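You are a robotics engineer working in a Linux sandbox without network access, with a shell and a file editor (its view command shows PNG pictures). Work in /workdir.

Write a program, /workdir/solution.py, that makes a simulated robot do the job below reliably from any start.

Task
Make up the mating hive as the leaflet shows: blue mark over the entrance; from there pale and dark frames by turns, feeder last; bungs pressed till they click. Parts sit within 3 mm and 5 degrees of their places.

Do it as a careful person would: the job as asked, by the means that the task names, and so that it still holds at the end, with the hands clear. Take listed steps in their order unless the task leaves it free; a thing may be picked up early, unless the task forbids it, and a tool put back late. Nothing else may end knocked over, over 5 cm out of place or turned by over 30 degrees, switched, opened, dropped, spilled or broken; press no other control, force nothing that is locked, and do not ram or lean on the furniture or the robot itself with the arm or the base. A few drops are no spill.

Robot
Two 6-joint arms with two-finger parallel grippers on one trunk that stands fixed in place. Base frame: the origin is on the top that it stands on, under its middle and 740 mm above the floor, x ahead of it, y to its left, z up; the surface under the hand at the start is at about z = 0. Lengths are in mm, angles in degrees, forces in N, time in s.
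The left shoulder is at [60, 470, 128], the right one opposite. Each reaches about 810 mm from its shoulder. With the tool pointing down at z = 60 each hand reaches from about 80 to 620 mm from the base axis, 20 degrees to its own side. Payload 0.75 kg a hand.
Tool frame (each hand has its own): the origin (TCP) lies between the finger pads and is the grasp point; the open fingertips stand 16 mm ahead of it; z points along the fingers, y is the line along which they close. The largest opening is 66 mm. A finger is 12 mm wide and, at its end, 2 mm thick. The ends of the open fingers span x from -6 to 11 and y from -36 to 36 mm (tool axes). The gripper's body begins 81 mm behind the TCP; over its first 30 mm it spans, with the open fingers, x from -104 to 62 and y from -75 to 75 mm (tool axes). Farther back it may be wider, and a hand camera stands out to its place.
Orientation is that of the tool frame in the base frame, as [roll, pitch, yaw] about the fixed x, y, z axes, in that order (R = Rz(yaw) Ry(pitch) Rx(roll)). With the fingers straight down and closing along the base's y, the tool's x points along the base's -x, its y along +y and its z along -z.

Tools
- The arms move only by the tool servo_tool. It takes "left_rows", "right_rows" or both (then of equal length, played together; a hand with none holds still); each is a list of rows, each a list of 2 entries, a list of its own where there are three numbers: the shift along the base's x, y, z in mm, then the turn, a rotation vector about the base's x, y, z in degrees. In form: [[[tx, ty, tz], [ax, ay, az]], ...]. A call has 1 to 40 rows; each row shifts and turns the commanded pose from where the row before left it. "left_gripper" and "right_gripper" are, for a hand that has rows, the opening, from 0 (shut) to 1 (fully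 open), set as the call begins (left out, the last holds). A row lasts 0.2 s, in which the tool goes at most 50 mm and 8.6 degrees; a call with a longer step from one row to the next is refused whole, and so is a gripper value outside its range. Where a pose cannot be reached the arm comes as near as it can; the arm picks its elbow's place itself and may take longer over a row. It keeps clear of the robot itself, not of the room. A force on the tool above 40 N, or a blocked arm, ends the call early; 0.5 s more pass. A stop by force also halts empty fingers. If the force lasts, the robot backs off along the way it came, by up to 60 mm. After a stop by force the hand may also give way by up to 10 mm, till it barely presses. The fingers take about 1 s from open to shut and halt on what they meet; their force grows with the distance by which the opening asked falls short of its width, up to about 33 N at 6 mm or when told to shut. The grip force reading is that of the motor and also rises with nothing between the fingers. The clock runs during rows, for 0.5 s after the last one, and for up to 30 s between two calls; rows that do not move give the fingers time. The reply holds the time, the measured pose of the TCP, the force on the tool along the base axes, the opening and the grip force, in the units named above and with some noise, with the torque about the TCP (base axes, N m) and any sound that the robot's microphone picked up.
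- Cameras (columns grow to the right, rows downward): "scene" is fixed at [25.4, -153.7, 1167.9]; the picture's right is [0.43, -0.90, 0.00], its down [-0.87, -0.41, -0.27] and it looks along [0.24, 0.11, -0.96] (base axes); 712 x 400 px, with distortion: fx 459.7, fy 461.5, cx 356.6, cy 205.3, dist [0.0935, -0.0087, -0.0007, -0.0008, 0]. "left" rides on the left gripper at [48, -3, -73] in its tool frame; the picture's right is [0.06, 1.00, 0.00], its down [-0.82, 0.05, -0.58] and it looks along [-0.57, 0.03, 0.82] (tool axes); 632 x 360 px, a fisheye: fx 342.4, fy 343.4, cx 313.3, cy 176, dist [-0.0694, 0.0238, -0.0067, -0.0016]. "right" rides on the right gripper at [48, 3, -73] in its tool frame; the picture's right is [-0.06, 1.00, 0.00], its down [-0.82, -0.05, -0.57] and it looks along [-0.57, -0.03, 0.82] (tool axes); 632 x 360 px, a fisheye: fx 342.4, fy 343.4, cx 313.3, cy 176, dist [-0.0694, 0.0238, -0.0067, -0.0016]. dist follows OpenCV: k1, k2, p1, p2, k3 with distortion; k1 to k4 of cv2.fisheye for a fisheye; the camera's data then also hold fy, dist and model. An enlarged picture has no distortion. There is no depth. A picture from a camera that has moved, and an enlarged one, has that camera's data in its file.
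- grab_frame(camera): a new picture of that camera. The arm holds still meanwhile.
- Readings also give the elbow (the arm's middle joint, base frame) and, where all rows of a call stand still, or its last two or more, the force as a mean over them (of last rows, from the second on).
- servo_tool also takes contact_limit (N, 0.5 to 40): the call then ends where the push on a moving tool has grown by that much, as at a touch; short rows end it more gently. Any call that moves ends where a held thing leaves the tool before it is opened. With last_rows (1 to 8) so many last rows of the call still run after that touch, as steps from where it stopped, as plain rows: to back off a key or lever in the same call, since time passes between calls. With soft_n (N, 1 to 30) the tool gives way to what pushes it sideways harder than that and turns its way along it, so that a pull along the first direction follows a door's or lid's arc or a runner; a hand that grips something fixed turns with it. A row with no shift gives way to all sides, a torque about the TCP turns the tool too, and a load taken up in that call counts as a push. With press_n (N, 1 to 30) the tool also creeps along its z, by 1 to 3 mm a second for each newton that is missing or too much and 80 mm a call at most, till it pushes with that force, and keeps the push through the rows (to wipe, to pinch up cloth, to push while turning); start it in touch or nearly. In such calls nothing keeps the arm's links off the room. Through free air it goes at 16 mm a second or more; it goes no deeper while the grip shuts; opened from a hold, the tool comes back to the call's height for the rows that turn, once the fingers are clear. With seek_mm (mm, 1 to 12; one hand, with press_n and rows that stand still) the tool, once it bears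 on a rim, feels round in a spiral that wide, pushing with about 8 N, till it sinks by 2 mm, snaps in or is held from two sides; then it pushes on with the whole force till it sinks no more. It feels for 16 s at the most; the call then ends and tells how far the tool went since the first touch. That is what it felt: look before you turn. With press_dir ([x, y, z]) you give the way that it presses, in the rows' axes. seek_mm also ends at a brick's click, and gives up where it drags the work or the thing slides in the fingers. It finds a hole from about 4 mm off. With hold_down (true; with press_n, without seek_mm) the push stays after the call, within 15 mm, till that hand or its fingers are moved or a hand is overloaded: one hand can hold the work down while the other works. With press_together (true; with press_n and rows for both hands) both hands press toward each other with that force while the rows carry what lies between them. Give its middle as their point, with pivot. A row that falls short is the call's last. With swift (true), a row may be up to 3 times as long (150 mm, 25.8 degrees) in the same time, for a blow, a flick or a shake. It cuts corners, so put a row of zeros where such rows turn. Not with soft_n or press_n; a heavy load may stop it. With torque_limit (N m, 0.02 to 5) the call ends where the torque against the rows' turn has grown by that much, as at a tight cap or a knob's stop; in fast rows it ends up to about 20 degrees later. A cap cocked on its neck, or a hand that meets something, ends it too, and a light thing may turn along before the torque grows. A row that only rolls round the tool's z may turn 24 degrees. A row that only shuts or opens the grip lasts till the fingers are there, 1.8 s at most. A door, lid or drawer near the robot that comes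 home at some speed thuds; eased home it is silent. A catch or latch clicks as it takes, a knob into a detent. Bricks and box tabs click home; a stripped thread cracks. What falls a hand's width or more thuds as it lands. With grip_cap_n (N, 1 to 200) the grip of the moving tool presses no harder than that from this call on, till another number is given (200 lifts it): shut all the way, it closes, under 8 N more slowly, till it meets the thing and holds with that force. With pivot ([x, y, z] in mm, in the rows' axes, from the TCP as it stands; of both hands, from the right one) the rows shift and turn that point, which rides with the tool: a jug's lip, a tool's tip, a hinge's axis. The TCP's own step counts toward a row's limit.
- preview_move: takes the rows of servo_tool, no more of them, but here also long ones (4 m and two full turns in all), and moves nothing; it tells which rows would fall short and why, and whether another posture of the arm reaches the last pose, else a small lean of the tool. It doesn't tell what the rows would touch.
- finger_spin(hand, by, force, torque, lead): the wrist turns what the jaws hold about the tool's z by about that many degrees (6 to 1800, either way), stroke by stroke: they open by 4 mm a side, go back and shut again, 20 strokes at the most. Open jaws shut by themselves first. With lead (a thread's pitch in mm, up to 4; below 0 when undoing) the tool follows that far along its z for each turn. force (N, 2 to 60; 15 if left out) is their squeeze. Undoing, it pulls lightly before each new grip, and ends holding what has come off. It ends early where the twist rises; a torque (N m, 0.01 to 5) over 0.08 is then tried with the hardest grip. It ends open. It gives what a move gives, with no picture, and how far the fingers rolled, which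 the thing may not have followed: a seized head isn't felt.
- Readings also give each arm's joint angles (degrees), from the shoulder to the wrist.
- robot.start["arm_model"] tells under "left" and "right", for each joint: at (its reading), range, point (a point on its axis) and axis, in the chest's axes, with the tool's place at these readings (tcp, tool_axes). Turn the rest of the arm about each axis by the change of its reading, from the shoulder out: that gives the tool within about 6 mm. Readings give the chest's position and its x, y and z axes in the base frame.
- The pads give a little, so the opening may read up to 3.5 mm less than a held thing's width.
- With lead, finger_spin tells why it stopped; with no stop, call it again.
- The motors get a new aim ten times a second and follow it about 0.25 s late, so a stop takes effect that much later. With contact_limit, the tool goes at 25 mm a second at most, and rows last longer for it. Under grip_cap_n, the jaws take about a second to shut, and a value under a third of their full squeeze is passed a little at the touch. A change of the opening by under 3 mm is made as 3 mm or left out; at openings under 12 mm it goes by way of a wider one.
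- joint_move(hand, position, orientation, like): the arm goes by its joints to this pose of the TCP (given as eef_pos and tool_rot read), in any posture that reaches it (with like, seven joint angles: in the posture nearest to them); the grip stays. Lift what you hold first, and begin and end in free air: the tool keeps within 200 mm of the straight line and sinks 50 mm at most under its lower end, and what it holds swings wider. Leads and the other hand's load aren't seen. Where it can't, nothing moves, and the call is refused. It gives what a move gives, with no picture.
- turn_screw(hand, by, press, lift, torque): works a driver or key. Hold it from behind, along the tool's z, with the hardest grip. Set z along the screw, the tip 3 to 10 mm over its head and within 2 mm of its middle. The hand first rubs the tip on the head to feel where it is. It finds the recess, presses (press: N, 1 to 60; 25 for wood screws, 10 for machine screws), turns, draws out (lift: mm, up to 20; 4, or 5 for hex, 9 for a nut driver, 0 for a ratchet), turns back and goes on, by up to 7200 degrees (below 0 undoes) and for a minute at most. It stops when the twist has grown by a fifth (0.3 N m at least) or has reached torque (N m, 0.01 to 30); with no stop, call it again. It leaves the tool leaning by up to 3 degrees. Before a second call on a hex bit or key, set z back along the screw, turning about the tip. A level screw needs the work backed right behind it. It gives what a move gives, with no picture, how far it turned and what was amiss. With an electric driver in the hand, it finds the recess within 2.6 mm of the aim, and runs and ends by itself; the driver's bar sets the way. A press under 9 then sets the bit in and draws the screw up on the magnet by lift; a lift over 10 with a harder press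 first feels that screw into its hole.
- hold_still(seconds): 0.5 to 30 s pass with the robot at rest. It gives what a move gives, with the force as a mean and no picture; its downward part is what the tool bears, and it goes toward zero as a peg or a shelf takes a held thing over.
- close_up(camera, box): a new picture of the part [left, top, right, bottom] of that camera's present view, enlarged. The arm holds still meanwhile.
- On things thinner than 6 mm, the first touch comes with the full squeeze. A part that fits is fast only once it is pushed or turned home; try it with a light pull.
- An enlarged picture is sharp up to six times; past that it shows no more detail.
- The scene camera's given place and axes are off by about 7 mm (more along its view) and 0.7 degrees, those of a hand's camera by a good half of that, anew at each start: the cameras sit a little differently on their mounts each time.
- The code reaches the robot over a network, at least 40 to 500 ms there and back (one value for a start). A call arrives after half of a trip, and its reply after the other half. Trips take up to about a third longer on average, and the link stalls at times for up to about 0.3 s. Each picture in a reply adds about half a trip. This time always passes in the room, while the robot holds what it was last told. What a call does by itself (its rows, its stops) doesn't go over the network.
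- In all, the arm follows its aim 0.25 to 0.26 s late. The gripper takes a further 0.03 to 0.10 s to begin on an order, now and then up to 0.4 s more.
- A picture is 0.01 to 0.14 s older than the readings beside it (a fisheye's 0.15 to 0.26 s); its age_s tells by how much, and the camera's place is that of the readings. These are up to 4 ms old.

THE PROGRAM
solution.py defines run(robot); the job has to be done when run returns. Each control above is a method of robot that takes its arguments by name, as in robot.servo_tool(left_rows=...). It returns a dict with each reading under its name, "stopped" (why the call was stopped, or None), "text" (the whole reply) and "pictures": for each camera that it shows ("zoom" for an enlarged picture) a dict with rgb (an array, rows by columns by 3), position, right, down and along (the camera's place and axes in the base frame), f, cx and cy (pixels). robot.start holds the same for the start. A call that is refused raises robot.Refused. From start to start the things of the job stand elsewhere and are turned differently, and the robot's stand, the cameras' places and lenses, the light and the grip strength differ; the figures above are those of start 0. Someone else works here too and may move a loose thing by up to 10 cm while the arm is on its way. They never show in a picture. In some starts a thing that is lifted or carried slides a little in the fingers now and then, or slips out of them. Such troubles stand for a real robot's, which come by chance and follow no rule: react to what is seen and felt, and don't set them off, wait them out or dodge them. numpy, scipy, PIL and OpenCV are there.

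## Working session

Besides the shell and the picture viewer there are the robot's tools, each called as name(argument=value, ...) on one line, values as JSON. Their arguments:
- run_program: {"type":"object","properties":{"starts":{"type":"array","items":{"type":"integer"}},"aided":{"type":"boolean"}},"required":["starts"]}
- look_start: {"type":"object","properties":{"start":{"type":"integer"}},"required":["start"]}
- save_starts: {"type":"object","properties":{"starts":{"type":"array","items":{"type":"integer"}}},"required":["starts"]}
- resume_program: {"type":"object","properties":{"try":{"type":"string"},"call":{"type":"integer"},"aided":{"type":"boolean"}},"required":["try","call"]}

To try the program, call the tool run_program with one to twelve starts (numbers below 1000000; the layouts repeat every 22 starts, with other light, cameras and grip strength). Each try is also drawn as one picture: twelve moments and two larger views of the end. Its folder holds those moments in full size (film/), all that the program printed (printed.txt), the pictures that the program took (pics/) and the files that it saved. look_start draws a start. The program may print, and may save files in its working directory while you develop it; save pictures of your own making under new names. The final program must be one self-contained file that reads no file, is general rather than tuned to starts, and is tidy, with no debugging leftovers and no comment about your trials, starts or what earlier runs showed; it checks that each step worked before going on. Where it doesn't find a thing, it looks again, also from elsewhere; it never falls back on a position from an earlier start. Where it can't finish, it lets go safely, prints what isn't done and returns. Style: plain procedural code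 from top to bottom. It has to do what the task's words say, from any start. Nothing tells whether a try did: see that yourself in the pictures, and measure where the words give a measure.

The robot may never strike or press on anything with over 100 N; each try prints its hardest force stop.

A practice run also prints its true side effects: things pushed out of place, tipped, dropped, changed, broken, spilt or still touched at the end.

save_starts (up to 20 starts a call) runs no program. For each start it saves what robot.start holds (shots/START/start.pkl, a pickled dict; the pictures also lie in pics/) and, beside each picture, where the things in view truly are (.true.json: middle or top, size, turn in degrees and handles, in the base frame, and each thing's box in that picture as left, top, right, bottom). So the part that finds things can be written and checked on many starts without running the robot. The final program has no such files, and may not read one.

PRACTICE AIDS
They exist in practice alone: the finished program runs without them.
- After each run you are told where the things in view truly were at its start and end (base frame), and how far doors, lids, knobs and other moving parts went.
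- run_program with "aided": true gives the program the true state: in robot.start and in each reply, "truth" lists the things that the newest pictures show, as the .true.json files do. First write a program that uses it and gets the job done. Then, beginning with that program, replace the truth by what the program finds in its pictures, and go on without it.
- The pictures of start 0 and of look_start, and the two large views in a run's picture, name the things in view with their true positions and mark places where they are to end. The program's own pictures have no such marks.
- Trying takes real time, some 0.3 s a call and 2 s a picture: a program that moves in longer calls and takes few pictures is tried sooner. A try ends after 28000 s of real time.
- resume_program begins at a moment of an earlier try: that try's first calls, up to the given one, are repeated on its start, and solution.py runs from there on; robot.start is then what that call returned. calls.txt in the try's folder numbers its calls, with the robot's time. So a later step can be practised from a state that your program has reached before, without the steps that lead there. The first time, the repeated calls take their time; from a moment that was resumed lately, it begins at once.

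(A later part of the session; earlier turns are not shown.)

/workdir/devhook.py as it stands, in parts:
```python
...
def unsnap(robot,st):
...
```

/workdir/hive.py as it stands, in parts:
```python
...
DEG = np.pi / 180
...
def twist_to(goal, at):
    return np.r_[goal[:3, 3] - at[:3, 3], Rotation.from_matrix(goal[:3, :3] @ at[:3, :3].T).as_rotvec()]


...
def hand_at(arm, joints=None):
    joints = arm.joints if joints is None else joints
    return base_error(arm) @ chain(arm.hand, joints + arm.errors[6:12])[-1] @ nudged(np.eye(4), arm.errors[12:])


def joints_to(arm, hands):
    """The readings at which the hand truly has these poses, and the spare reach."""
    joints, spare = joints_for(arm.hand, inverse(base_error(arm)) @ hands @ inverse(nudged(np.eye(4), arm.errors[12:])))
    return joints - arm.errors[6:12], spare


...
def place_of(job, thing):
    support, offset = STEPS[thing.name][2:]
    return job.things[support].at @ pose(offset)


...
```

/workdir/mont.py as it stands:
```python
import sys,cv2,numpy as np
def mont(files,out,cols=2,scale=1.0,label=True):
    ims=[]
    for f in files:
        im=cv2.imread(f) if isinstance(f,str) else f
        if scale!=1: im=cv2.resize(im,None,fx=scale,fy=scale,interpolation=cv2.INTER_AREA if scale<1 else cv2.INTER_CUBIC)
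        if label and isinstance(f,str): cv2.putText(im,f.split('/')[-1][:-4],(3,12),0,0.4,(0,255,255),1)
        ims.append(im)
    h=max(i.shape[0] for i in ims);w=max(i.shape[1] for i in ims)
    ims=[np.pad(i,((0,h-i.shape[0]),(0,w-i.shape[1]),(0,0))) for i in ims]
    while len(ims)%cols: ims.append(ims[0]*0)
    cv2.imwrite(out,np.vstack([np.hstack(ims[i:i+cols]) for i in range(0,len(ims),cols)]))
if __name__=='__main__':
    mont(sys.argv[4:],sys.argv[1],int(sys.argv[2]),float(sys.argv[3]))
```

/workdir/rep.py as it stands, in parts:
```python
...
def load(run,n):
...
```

```bash
cd /workdir && grep -vE " look[0-9]+ [lrs]:[0-9/.]+( d[0-9./]+)?$| floor " runs/022_start9/log.txt | cut -c1-200 | head -50
```

```text
[  18 c15] board True [378.6 -61.6] 1.0
[  18 c15] rack dpdfpdp
[  22 c15]   locate3 s roof inf True plain 0.60 250/0.82 mid[ 486.7 -400.    33. ] up[-0.  0.  1.] yaw176 
[  23 c15]   locate4 s body inf True plain 0.51 580/0.61 mid[405.3 114.4  59. ] up[ 0. -0.  1.] yaw-179 mark
[  24 c15]   locate5 s inner cover inf True plain 0.49 466/0.81 mid[465.5 350.5  25.6] up[ 0.05 -0.    1.  ] yaw-147 
[  27 c15]   locate6 s entrance block inf True plain 0.37 166/0.75 mid[283.3 113.2  16.5] up[-0.  0.  1.] yaw0 
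[  28 c15]   locate7 s yellow bung inf True plain 0.66 59/0.85 mid[197.6 397.7   5. ] up[-0. -0.  1.] yaw178 
[  28 c15]   locate8 s red bung inf True plain 0.72 61/0.81 mid[263.2 271.   16.6] up[-0.  0.  1.] yaw91 
[  87 c38] CHECKPOINT entrance block call 38
[  88 c38] PLAN19 entrance block left  w 12 tip [ 2. -0.  8.] lean 30>0@19 camunder goal [296.8 -62.5  21.6]
[  98 c42]   locate21 l entrance block 130 True plain 0.44 114/0.82 mid[283.2 113.8  16.4] up[-0.  0.  1.] yaw0 d[-0.   0.6 -0. ] 
[ 103 c47] MISHAP the left hand doesn't hold the part @ ['advance', 'take', 'check_hold']
[ 108 c52] PLAN22 entrance block left  w 12 tip [  2. -25.   8.] lean 30>0@19 camunder goal [296.8 -62.5  21.6]
[ 112 c54]   locate24 l entrance block 130 True plain 0.47 81/0.83 mid[286.3 113.8  16. ] up[-0.  0.  1.] yaw1 d[ 3.1 -0.  -0.4] 
[ 118 c59] MISHAP the left hand doesn't hold the part @ ['advance', 'take', 'check_hold']
[ 143 c76]   locate26 s entrance block inf True plain 0.30 166/0.73 mid[289.2 113.3  16.4] up[-0. -0.  1.] yaw3 d[ 2.8 -0.4  0.4] 
[ 146 c76] MISHAP no hand can bring the entrance block to its place @ ['advance', 'plan_move']
[ 154 c79] MISHAP no hand can bring the entrance block to its place @ ['advance', 'plan_move']
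[ 169 c93]   locate30 s entrance block inf False plain 0.26 153/0.58 mid[484.2 -61.8  43.2] up[0. 0. 1.] yaw1 d[ 195.  -175.1   26.7] 
[ 177 c95]   locate32 l entrance block inf False plain 0.17 166/0.72 mid[288.8 112.9  17.2] up[-0. -0.  1.] yaw3 d[-0.4 -0.5  0.8] 
[ 184 c97]   locate34 l entrance block inf False plain 0.00 109/0.39 mid[229.8 200.2  15.5] up[-0. -0.  1.] yaw-179 d[-59.4  86.9  -1. ] 
[ 194 c100]   locate36 l entrance block inf False plain 0.19 174/0.29 mid[263.4 358.3  14.9] up[-1.   -0.   -0.02] yaw-89 d[-25.8 244.9  -1.6] 
[ 206 c103]   locate38 r entrance block inf False plain 0.22 144/0.26 mid[317.5 297.5  16.6] up[-0.  0.  1.] yaw178 d[ 28.3 184.1   0.2] 
[ 211 c105]   locate40 r entrance block inf True plain 0.33 51/0.85 mid[290.6 354.5  15.5] up[-1.  0. -0.] yaw-170 d[  1.4 241.2  -0.9] 
[ 311 c471] PLAN41 entrance block left  w 14 tip [ 1. 24.  7.] lean 30>60@-90 camtop REST [359.8 258.   61. ]
[ 315 c473]   locate43 l entrance block 130 False plain 0.09 147/0.12 mid[304.5 325.2  19.2] up[-0.01 -0.05  1.  ] yaw156 d[ 13.8 -29.4   3.8] 
[ 332 c484]   locate45 s entrance block inf False plain 0.27 153/0.57 mid[484.1 -61.5  43.3] up[ 0. -0.  1.] yaw1 d[ 193.5 -416.    27.8] 
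[ 337 c486]   locate47 l entrance block inf False plain 0.14 57/0.33 mid[290.8 368.4  61.5] up[-0.  1.  0.] yaw-90 d[ 0.2 13.8 46. ] 
[ 342 c488]   locate49 l entrance block inf False plain 0.12 159/0.21 mid[292.  318.2  17.7] up[ 0.98  0.01 -0.19] yaw-177 d[  1.3 -36.4   2.2] 
[ 349 c490]   locate51 l entrance block inf False plain 0.17 153/0.22 mid[317.4 332.4  17.3] up[-0.03  0.13  0.99] yaw177 d[ 26.7 -22.2   1.8] 
[ 357 c494]   locate53 l entrance block inf False plain 0.17 150/0.45 mid[455.7 551.1   5. ] up[ 0.12 -0.01 -0.99] yaw91 d[165.1 196.6 -10.5] 
[ 363 c496]   locate55 l entrance block inf False plain 0.22 174/0.43 mid[254.1 -88.5  19. ] up[-1. -0.  0.] yaw-38 d[ -36.5 -443.     3.5] 
[ 368 c498]   locate57 l entrance block inf False plain 0.04 143/0.36 mid[515.9 244.   16.8] up[0. 0. 1.] yaw-180 d[ 225.2 -110.6    1.3] 
[ 373 c500]   locate59 l entrance block inf False plain 0.19 87/0.30 mid[ 310.8 -318.1   60.2] up[-0.  1.  0.] yaw20 d[  20.2 -672.6   44.7] 
[ 381 c503]   locate61 r entrance block inf False plain 0.13 148/0.49 mid[481.9 -52.4  44.7] up[-0.  0.  1.] yaw-0 d[ 191.2 -406.9   29.2] 
[ 386 c505]   locate63 r entrance block inf False plain 0.11 170/0.27 mid[262.  353.2  16.5] up[-0. -0.  1.] yaw81 d[-28.7  -1.3   1. ] 
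[ 392 c507]   locate65 r entrance block inf False plain 0.09 134/0.24 mid[299.  351.5  17.1] up[-0.17 -0.05  0.98] yaw85 d[ 8.4 -3.1  1.6] 
[ 398 c509]   locate67 r entrance block inf False plain 0.14 155/0.31 mid[ 464.5 -225.3  148.3] up[-0.16  0.99  0.02] yaw-108 d[ 173.9 -579.8  132.8] 
[ 411 c519]   locate69 s entrance block inf False plain 0.27 153/0.58 mid[484.1 -61.8  43.2] up[ 0. -0.  1.] yaw1 d[ 193.5 -416.4   27.7] 
[ 426 c530]   locate71 s entrance block inf True plain 0.27 152/0.57 mid[484.  -61.7  43.5] up[ 0. -0.  1.] yaw1 d[ 193.3 -416.2   28. ] 
[ 426 c530] PLAN72 entrance block right  w 12 tip [1. 1. 5.] lean 14>10@90 camunder goal [296.8 -62.5  21.6]
[ 436 c533]   locate74 r entrance block 130 False plain 0.03 104/0.60 mid[487.2 -69.6  44.9] up[ 0.14 -0.06  0.99] yaw1 d[ 3.2 -7.9  1.3] 
[ 454 c544]   locate76 s entrance block inf False plain 0.25 153/0.58 mid[484.1 -61.5  43.2] up[ 0. -0.  1.] yaw1 d[ 0.1  0.1 -0.3] 
[ 462 c546]   locate78 l entrance block inf False plain 0.16 140/0.53 mid[484.1 -59.4  40.9] up[0. 0. 1.] yaw1 d[ 0.1  2.2 -2.6] 
[ 468 c548]   locate80 l entrance block inf False plain 0.15 132/0.67 mid[482.9 -57.7  37.2] up[ 0.99 -0.01  0.15] yaw4 d[-1.1  3.9 -6.3] 
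[ 474 c550]   locate82 l entrance block inf True plain 0.33 50/0.35 mid[502.4 -64.4  15.7] up[0. 0. 1.] yaw-180 d[ 18.4  -2.7 -27.8] 
[ 476 c550] MISHAP no hand can bring the entrance block to its place @ ['advance', 'plan_move']
[ 494 c564]   locate85 s entrance block inf False plain 0.27 134/0.35 mid[260.6 363.1  15.2] up[-0. -0.  1.] yaw91 d[-241.8  427.5   -0.5] 
[ 501 c566]   locate87 l entrance block inf False plain 0.14 43/0.76 mid[498.8 -66.6  15.3] up[-0. -0.  1.] yaw-179 d[-3.6 -2.2 -0.4] 
[ 507 c568]   locate89 l entrance block inf False plain 0.03 57/0.24 mid[ 307.4 -432.3   14.3] up[0. 0. 1.] yaw-1 d[-195.  -367.9   -1.4] 
```

```bash
cd /workdir && grep -E "PLAN|DONE|MISHAP|STOP|SOUND|lower|push|unsettled|OFF|width|locate" runs/023_start1/log.txt | cut -c1-210 | sed -n '7,200p'
```

```text
[  86 c41] PLAN19 entrance block left  w 12 tip [-0. -1.  4.] lean 18>10@-90 camunder goal [288.7 -58.   21.6]
[  94 c45]   locate21 l entrance block 130 True plain 0.95 131/0.87 mid[223.3 134.   15.2] up[ 0.   -0.06  1.  ] yaw118 d[ 3.8  2.6 -0.3] 
[ 100 c49]    width 10.9 of 12
[ 133 c62]    lower [ 0.8 -0.7  0.6] [-0.1 -0.1  0.1] F [-1.6, 4.3, 6.6] w 10.9
[ 139 c67] DONE entrance block 1 [-0.1  0.  -0.1] [-0.  -0.1 -0.1]
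[ 139 c67] PLAN25 body left  w 5 tip [ 3. 63. 81.] lean 15>15@-1 camtop goal [385.2 -59.7  36.3]
[ 146 c71]   locate27 l body 130 True plain 0.57 365/0.56 mid[402.2 115.3  59.5] up[-0.  0.  1.] yaw-1 d[-0.6  0.3  0.7] mark
[ 152 c76]    width 4.7 of 5
[ 167 c85] MISHAP the left hand is held up @ ['advance', 'put', 'line_up', 'settle']
[ 172 c89] PLAN29 body left held w 4.7 tip [ 4. 61. 67.] lean 15>15@-6 camtop goal [385.2 -59.7  36.3]
[ 180 c95] MISHAP the left hand is held up @ ['advance', 'put', 'line_up', 'settle']
[ 185 c99] PLAN31 body left held w 4.7 tip [ 4. 62. 71.] lean 15>15@-6 camtop goal [385.2 -59.7  36.3]
[ 197 c107]    lower [-0.2  1.3 -0.6] [-0.  -0.3 -0. ] F [4.1, -7.8, 16.0] w 4.7
[ 205 c112] DONE body 3 [-0.   0.6 -0.3] [0.1 0.  0. ]
[ 205 c112] PLAN35 feeder right  w 31.6 tip [ 3.  0. 75.] lean 35>35@-1 camtop goal [463.1 -60.6  48.1]
[ 214 c115]   locate37 r feeder 130 True plain 0.58 136/0.72 mid[ 367.5 -234.7   55.9] up[ 0. -0.  1.] yaw-1 d[ 0.3  0.4 -0.1] 
[ 222 c123]    width 30.9 of 31.6
[ 247 c136]    lower [ 1.3  0.  24.1] [-0.6 -0.9  0.7] F [0.5, 2.7, 11.7] w 31.2
[ 249 c137]    width 31.2 of 30.9
[ 262 c147]    lower [ 1.2 -0.6 -0.8] [-0.1 -0.2  0.2] F [3.2, 3.3, 9.3] w 31.2
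[ 267 c151] DONE feeder 1 [ 1.7 -0.4 -0.1] [ 0.  -0.2  0. ]
[ 267 c151] PLAN43 dark frame 1 right  w 31.6 tip [-1. -0. 74.] lean 10>10@-1 camtop goal [333.2 -58.2  47.9]
[ 278 c155]   locate45 r dark frame 1 130 True plain 0.63 156/0.58 mid[ 241.  -232.2   56.5] up[ 0. -0.  1.] yaw-1 d[-0.2  0.7  0.5] 
[ 283 c160]    width 30.9 of 31.6
[ 324 c179]    lower [-0.3  0.1 -0.4] [ 0.1 -0.1  0.2] F [-1.2, -0.8, 9.4] w 30.9
[ 331 c184] DONE dark frame 1 1 [-0.3 -0.2 -0.1] [ 0.   0.1 -0.1]
[ 331 c184] PLAN50 dark frame 2 right  w 31.6 tip [-2.  0. 74.] lean 20>20@-1 camtop goal [385.1 -59.2  48. ]
[ 339 c188]   locate52 r dark frame 2 130 True plain 0.74 102/0.61 mid[ 324.8 -233.9   57.5] up[ 0. -0.  1.] yaw-1 d[-0.4  0.5  1.5] 
[ 391 c218]    lower [ 0.5  0.6 -0.3] [ 0.2 -0.   0.2] F [-1.9, -3.0, 6.2] w 30.9
[ 398 c223] DONE dark frame 2 1 [-0.   0.1 -0. ] [-0.   0.1 -0.2]
[ 398 c223] PLAN57 dark frame 3 right  w 31.6 tip [ 3. -0. 75.] lean 30>30@-1 camtop goal [437.1 -60.1  48.1]
[ 403 c226]   locate59 r dark frame 3 130 True plain 0.73 148/0.62 mid[ 450.6 -236.3   57.4] up[ 0. -0.  1.] yaw-1 d[-0.5  0.3  1.4] 
[ 420 c238] MISHAP the dark frame 3 has slid in the fingers @ ['advance', 'put', 'line_up']
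[ 423 c240] PLAN61 dark frame 3 right held w 30.7 tip [-4.  0. -0.] lean 30>30@0 camtop goal [437.1 -60.1  48.1]
[ 448 c257]    lower [ 0.7 -0.2 -0.2] [-0.1  0.2  0.3] F [-1.1, -1.8, 5.6] w 30.7
[ 454 c262] DONE dark frame 3 2 [ 0.6  0.3 -0. ] [ 0.1 -0.2  0.4]
[ 455 c262] PLAN66 pale frame 1 right  w 31.6 tip [ 0.  0. 74.] lean 0>0@30 camunder goal [307.2 -57.7  47.9]
[ 463 c265]   locate68 r pale frame 1 130 True plain 0.53 152/0.64 mid[ 282.6 -233.4   55.8] up[0. 0. 1.] yaw-1 d[-0.6  0.2 -0.2] 
[ 500 c289]    lower [-0.4 -0.3 -0.3] [-0.2 -0.  -0.2] F [2.0, 2.2, 9.8] w 30.9
[ 507 c294] DONE pale frame 1 1 [-0.2 -0.4 -0.1] [ 0.   0.  -0.5]
[ 507 c294] PLAN73 pale frame 2 right  w 31.6 tip [-1. -0. 74.] lean 10>10@-1 camtop goal [359.1 -58.7  48. ]
[ 514 c298]   locate75 r pale frame 2 130 True plain 0.91 156/0.78 mid[ 409.  -235.4   55.8] up[0. 0. 1.] yaw-1 d[-0.2  0.5 -0.2] 
[ 555 c321]    lower [ 0.4  0.4 -0.4] [-0.  -0.1  0.4] F [-3.2, -5.7, 2.0] w 30.9
[ 562 c326] DONE pale frame 2 1 [-0.1  0.4 -0.2] [-0.   0.1  0.3]
[ 562 c326] PLAN80 pale frame 3 right  w 31.6 tip [ 2. -0. 74.] lean 25>25@-1 camtop goal [411.1 -59.7  48. ]
[ 569 c330]   locate82 r pale frame 3 130 True plain 0.82 156/0.65 mid[ 493.2 -237.1   56. ] up[0. 0. 1.] yaw-1 d[ 0.   0.1 -0. ] 
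[ 613 c360]    lower [-0.7 -0.1  0.9] [ 0.4 -0.2  0.1] F [0.9, 2.3, 5.5] w 30.9
[ 620 c365] DONE pale frame 3 1 [-0.5 -0.2 -0.2] [-0.  -0.1 -0. ]
[ 620 c365] PLAN87 inner cover left  w 8 tip [ 3. 61. 19.] lean 25>25@-1 camtop goal [385.  -59.2 129. ]
[ 631 c369]   locate89 l inner cover 130 True plain 0.93 203/0.78 mid[475.8 313.4  22.6] up[ 0.   -0.07  1.  ] yaw-69 d[-1.2  1.4 -0.9] 
[ 637 c376]    width 7.3 of 8
[ 672 c389]    lower [-0.2 -0.2  1.1] [-0.  -0.2 -0.1] F [1.9, -5.2, 9.9] w 7.3
[ 679 c394] DONE inner cover 1 [0.  0.3 0.2] [-0.  -0.2 -0. ]
[ 689 c449] PLAN93 yellow bung left  w 24 tip [ 2. -0. 14.] lean 45>45@30 camtop REST [266.5 256.2  20.4]
[ 698 c453]   locate95 l yellow bung 130 True plain 0.62 111/0.57 mid[170.3 259.8  11.3] up[-0. -0. -1.] yaw-0 d[ 0.4 -0.3 -0.6] 
[ 701 c457]    width 22.4 of 24
[ 726 c470]    lower [-0.6  0.1 -0.5] [-0.1 -0.3  0.1] F [0.0, 1.0, 7.6] w 22.4
[ 732 c475] PLAN98 yellow bung left  w 24 tip [-3. -0. 13.] lean 40>50@-91 camunder goal [345.  -58.2 136. ]
[ 739 c479]   locate100 l yellow bung 130 True plain 0.51 72/0.40 mid[271.3 263.3  17.9] up[ 1.   0.1 -0. ] yaw122 d[-3.5 -0.4 -1.8] 
[ 786 c496]    lower [-0.1 -0.6  3.8] [-0.6  0.3  0.4] F [2.5, -1.6, 9.2] w 22.1
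[ 793 c499]     push [ 2 -3 10][ 0.1  0.  -0. ] [ 6 -7 15][ 0.1  0.2 -0.3] [ 4 -5 18][ 0.   0.1 -1.6]
[ 811 c511]    SOUND snap
[ 813 c512]     push [ 0  0 12][ 0.4 -0.1 -0.4] [ 0 -2 14][ 0.1  0.4 -0.4] [-3  2 15][-1.1  1.  -1.4] [-1  2 18][-0.7  1.5 -1.9]
[ 818 c514] DONE yellow bung 2 [-0.1 -0.1  1.7] [-3.6  1.4  0.5]
[ 826 c574] PLAN103 red bung left  w 32 tip [-2. -3. 13.] lean 45>45@-61 camtop goal [447.  -60.2 136.5]
[ 832 c578]   locate105 l red bung 130 True plain 0.72 58/0.67 mid[262.8 311.3  18.6] up[0. 0. 1.] yaw2 d[-2.6 -1.7  2.7] 
[ 837 c582]    width 29.9 of 32
[ 839 c583]    width 30.2 of 32
[ 851 c586]    width 29.4 of 29.9
[ 869 c593]    lower [ 2.6 -2.   4.1] [-0.6 -1.  -0.3] F [-1.4, 1.9, 8.5] w 29.4
[ 875 c596]     push [-1  2 10][ 0.2 -0.1  0. ] [ 0  0 14][ 0.2 -0.1  0. ] [-4  3 20][ 0.2 -0.  -0.2]
[ 907 c614]    STOPPED stopped in row 2 (left hand): the force on the tool passed its limit at 40 N (the readings are from after the stop); the commanded pose is now the measured one | t: 918.3 left_eef_pos: [4
[ 907 c614]     push [ 1 -2 11][ 0.1 -0.1 -0.4] [ 3 -2 16][-0.3  0.3 -1. ] [ 3 -3 20][-0.4  0.5 -1.6] [ 2 -1 18][-0.4  0.6 -1.6] [ 2 -3 25][-0.4  0.8 -1.7] [ 1 -3 23][-0.5  1.3 -1.4] [ 0 -2 29][-0.5  1.5 -1.5] 
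[ 907 c614] MISHAP the left arm was stopped @ ['advance', 'press_home', 'bear_down', 'send']
[ 915 c619] PLAN108 red bung right  w 32 tip [ 0. -2. 12.] lean 25>20@58 camunder goal [447.  -60.2 136.5]
[ 922 c622]   locate110 r red bung 130 True plain 0.65 58/0.71 mid[445.2 -59.9 149.2] up[ 0.05 -0.11  0.99] yaw0 d[-0.7 -0.2 -1. ] 
[ 939 c633]    SOUND snap
[ 941 c634]     push [ 2  4 10][ 0.2  0.2 -0.3] [ 0  0 11][ 0.  -0.1 -0.3] [-2 -2 13][-0.  -0.2 -0.4] [-2 -4 16][ 0.3 -1.2 -1.1] [ 0 -4 20][ 0.6 -1.6 -1.5] [-2 -5 21][ 1.3 -2.2 -2.2]
[ 946 c636] DONE red bung 2 [-0.5  0.1  1.6] [-3.7 -2.4 -0.7]
[ 946 c636] PLAN112 roof right  w 19 tip [-3.  0. 29.] lean 20>20@-1 camtop goal [385.  -59.  143.7]
[ 950 c640]   locate114 r roof 130 True plain 1.12 89/0.85 mid[ 393.  -415.5   33.9] up[ 0. -0.  1.] yaw-1 d[-0.6  0.3  0.1] 
[ 957 c646]    width 19.5 of 19
[ 994 c661]    lower [-0.2 -2.3  1.1] [-0.2 -0.2  0.1] F [2.7, 3.7, 10.2] w 19.5
[1002 c666] DONE roof 1 [-0.3 -2.1  0.8] [-0.4  0.   0.1]
```

```bash
cd /workdir && grep -nE "look(28|30|32|33|60|62|63|64|106|107|38|39|40|41) " runs/023_start1/log.txt | cut -c1-230; cat > t37.py <<'E'
from rep import *
np.set_printoptions(precision=1,suppress=True,linewidth=200)
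for n in (28,29,30,31,32):
    st=pickle.load(open(f'runs/023_start1/st{n:03d}.pkl','rb')); job=unsnap(None,st); a=job.arms['left']; H=hand_at(a)
    seat=place_of(job,job.parts['body']); e=twist_to(H@a.grip,seat)
    print(n,a.joints,a.lead.ravel(),a.order-a.joints,joints_to(a,H)[1].round(),e[:3],e[3:]/DEG)
E
python3 t37.py; sed -n 76,108p runs/023_start1/calls.txt | tr '\n' ';'; python3 mont.py v/a.png 3 0.75 runs/023_start1/ov060_0.jpg runs/023_start1/ov060_1.jpg runs/023_start1/ov028_1.jpg runs/023_start1/ov106_0.jpg runs/023_start1/ov106_1.jpg runs/023_start1/ov107_1.jpg
```

```text
35:[ 162 c82]   look28 l:258/0.59 d0.6/0.0 r:746/0.62 d0.9/0.1 | body 714/0.61 at[384.5 -56.1  49. ] d[-0.2  2.3 -1.3][ 1.1 -0.   0.2]
38:[ 177 c93]   look30 l:272/0.61 d0.3/0.0 r:717/0.61 d0.2/0.0 | body 684/0.61 at[384.6 -58.8  45.9] d[ 0.3  0.3 -0.4][ 0.  -0.1  0. ]
41:[ 190 c103]   look32 l:286/0.60 d0.2/0.0 r:714/0.62 d0.1/0.0 | body 682/0.61 at[384.9 -59.3  50. ] d[ 0.2  0.3 -0.2][ 0.1 -0.   0. ]
43:[ 204 c112]   look33 l:504/0.63 d0.4/0.1 r:791/0.62 d0.1/0.1 | body 904/0.64 at[385.  -59.   35.5] d[-0.5 -0.6 -0.1][0.1 0.4 0. ]
51:[ 232 c127]   look38 r:384/0.63 d0.5/0.1 | feeder 73/0.64 at[463.  -61.4 141.2] d[-1.3 -0.3  0.8][-0.6  0.5 -0.2]
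52:[ 238 c131]   look39 r:226/0.75 d1.0/0.2 | feeder 72/0.69 at[462.5 -59.   78.9] d[-0.3  0.3 -0.9][-0.2 -0.4  0. ]
55:[ 250 c138]   look40 r:222/0.75 d0.3/0.1 | feeder 72/0.73 at[460.9 -64.6  81.5] d[-1.7 -3.4  0.6][-2.3  0.9 -0.4]
57:[ 267 c151]   look41 r:531/0.65 d0.6/0.1 | feeder 128/0.76 at[465.5 -60.7  46.8] d[ 0.8  0.6 -0.6][ 0.4 -0.1 -0.1]
85:[ 420 c238]   look60 r:349/0.64 d0.2/0.1 l:793/0.62 d0.2/0.0 | dark frame 3 234/0.57 at[436.  -60.6 132.7] d[-0.3 -0.3 -8.4][-0.6  0.1 -0.2]
88:[ 428 c244]   look62 r:373/0.71 d0.1/0.0 l:599/0.66 d0.1/0.1 | dark frame 3 249/0.61 at[436.2 -58.4 139.2] d[ 0.3 -0.2 -0. ][ 0.1 -0.3 -0. ]
89:[ 435 c248]   look63 r:276/0.71 d0.2/0.0 l:534/0.66 d0.1/0.0 | dark frame 3 189/0.63 at[438.  -56.4  80.1] d[ 0.7  1.  -0.8][ 0.5 -0.1  0.2]
91:[ 454 c262]   look64 r:468/0.61 d0.2/0.0 l:583/0.67 d0.3/0.0 | dark frame 3 272/0.67 at[437.9 -59.1  47.8] d[0.4 1.3 0. ][ 1.1 -0.5  0.4]
159:[ 854 c588]   look106 l:279/0.75 d0.2/0.2 r:374/0.66 d0.0/0.1 | red bung 86/0.63 at[443.8 -59.9 143.2] d[-0.3 -0.1 -3.5][0.6 0.2 0.1]
162:[ 882 c601]   look107 l:366/0.78 d0.1/0.0 r:442/0.70 d0.1/0.0 | red bung 117/0.71 at[447.1 -60.  139.5] d[-3.3  2.4 -1.2][-1.7 -4.5 -0. ]
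28 [  57.7   39.2   47.6  -10.7   87.5 -125.9] [-0.2 -2.7 -1.7 -0.1 -0.2 -0.1  0.1 -0.6 -0.4  0.   0.4  0.2] [-0.2 -0.6 -0.4 -0.1 -0.2  0.2] 30.0 [-0.6  1.4 14. ] [ 0.4  0.2 -0. ]
29 [  57.5   39.4   41.7  -10.    91.5 -127. ] [-0.2 -2.1 -0.8 -0.2 -0.3 -0.2  0.2 -0.1  0.1  0.2  0.2  0.2] [ 0.  -1.2 -0.3 -0.  -0.2  0. ] 21.0 [ 0.7 -1.9 44. ] [-0.1 -0.1  0. ]
30 [  57.5   38.6   49.4  -10.    85.4 -125.9] [-0.2 -3.3 -0.8 -0.2 -0.3 -0.2  0.2 -0.1 -0.2  0.2  0.2  0.4] [-0.2 -3.4 -0.3  0.  -0.3  0.4] 33.0 [-0.9  0.7 10. ] [ 0.5  0.3 -0.2]
31 [  57.4   39.7   42.9   -9.7   91.1 -126.8] [-0.2 -2.1 -0.8 -0.2 -0.3 -0.2  0.2 -0.1  0.1  0.2  0.2  0.2] [ 0.  -1.1 -0.3  0.  -0.1  0. ] 23.0 [-0.7  1.2 32.3] [0.7 0.6 0.3]
32 [  57.5   38.7   48.4  -10.    86.2 -126. ] [-0.2 -3.6 -0.8 -0.2 -0.6 -0.2  0.2 -0.1  0.4  0.2  0.2  0.4] [ 0.1 -3.7  0.5 -0.1 -0.7  0.4] 31.0 [-0.4  0.1 13.9] [ 0.4  0.2 -0.1]
76 170.4 s servo_tool;77 172.3 s servo_tool;78 174.8 s servo_tool;79 177.0 s servo_tool;80 178.3 s servo_tool;81 178.4 s grab_frame;82 178.6 s close_up;83 180.8 s servo_tool;84 182.2 s servo_tool;85 183.4 s servo_tool;86 185.1 s hold_still;87 186.9 s servo_tool;88 187.8 s joint_move;89 188.6 s joint_move;90 190.2 s servo_tool;91 191.4 s servo_tool;92 191.6 s grab_frame;93 191.8 s close_up;94 193.9 s servo_tool;95 195.2 s servo_tool;96 196.8 s hold_still;97 198.6 s servo_tool;98 199.5 s joint_move;99 200.3 s joint_move;100 201.7 s servo_tool;101 202.9 s servo_tool;102 203.0 s grab_frame;103 203.2 s close_up;104 205.2 s servo_tool;105 206.6 s servo_tool;106 208.1 s servo_tool;107 209.1 s servo_tool;108 210.1 s servo_tool;
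```

```bash
cd /workdir; ls; wc -l src/*
```

```text
__pycache__
build.py
cams006.pkl
colours.pkl
dev.py
devhook.py
devworld.py
e1.py
e2.py
e3.py
e4.py
e5.py
e6.py
e7.py
e8.py
ed.py
err9.pkl
fake.py
geo.py
geo1.pkl
hive.py
mock.py
mont.py
pics
refit.py
rep.py
runs
shots
solution.py
src
src_ctx4
start0
t1.py
t10.py
t11.py
t12.py
t13.py
t14.py
t15.py
t16.py
t17.py
t18.py
t19.py
t2.py
t20.py
t21.py
t22.py
t23.py
t24.py
t25.py
t26.py
t27.py
t28.py
t29.py
t3.py
t30.py
t31.py
t32.py
t32b.py
t33.py
t34.py
t35.py
t36.py
t37.py
t4.py
t5.py
t6.py
t7.py
t8.py
t9.py
tab.py
truth.py
undef.py
v
x1.py
x2.py
x3.py
x4.py
x5.py
x6.py
x7.py
   83 src/a_poses.py
   82 src/b_shapes.py
   99 src/c_arms.py
  296 src/d_vision.py
  103 src/e_parts.py
  121 src/f_motion.py
  221 src/g_plan.py
  127 src/h_look.py
  306 src/i_survey.py
  135 src/j_work.py
  147 src/k_job.py
 1720 total
```

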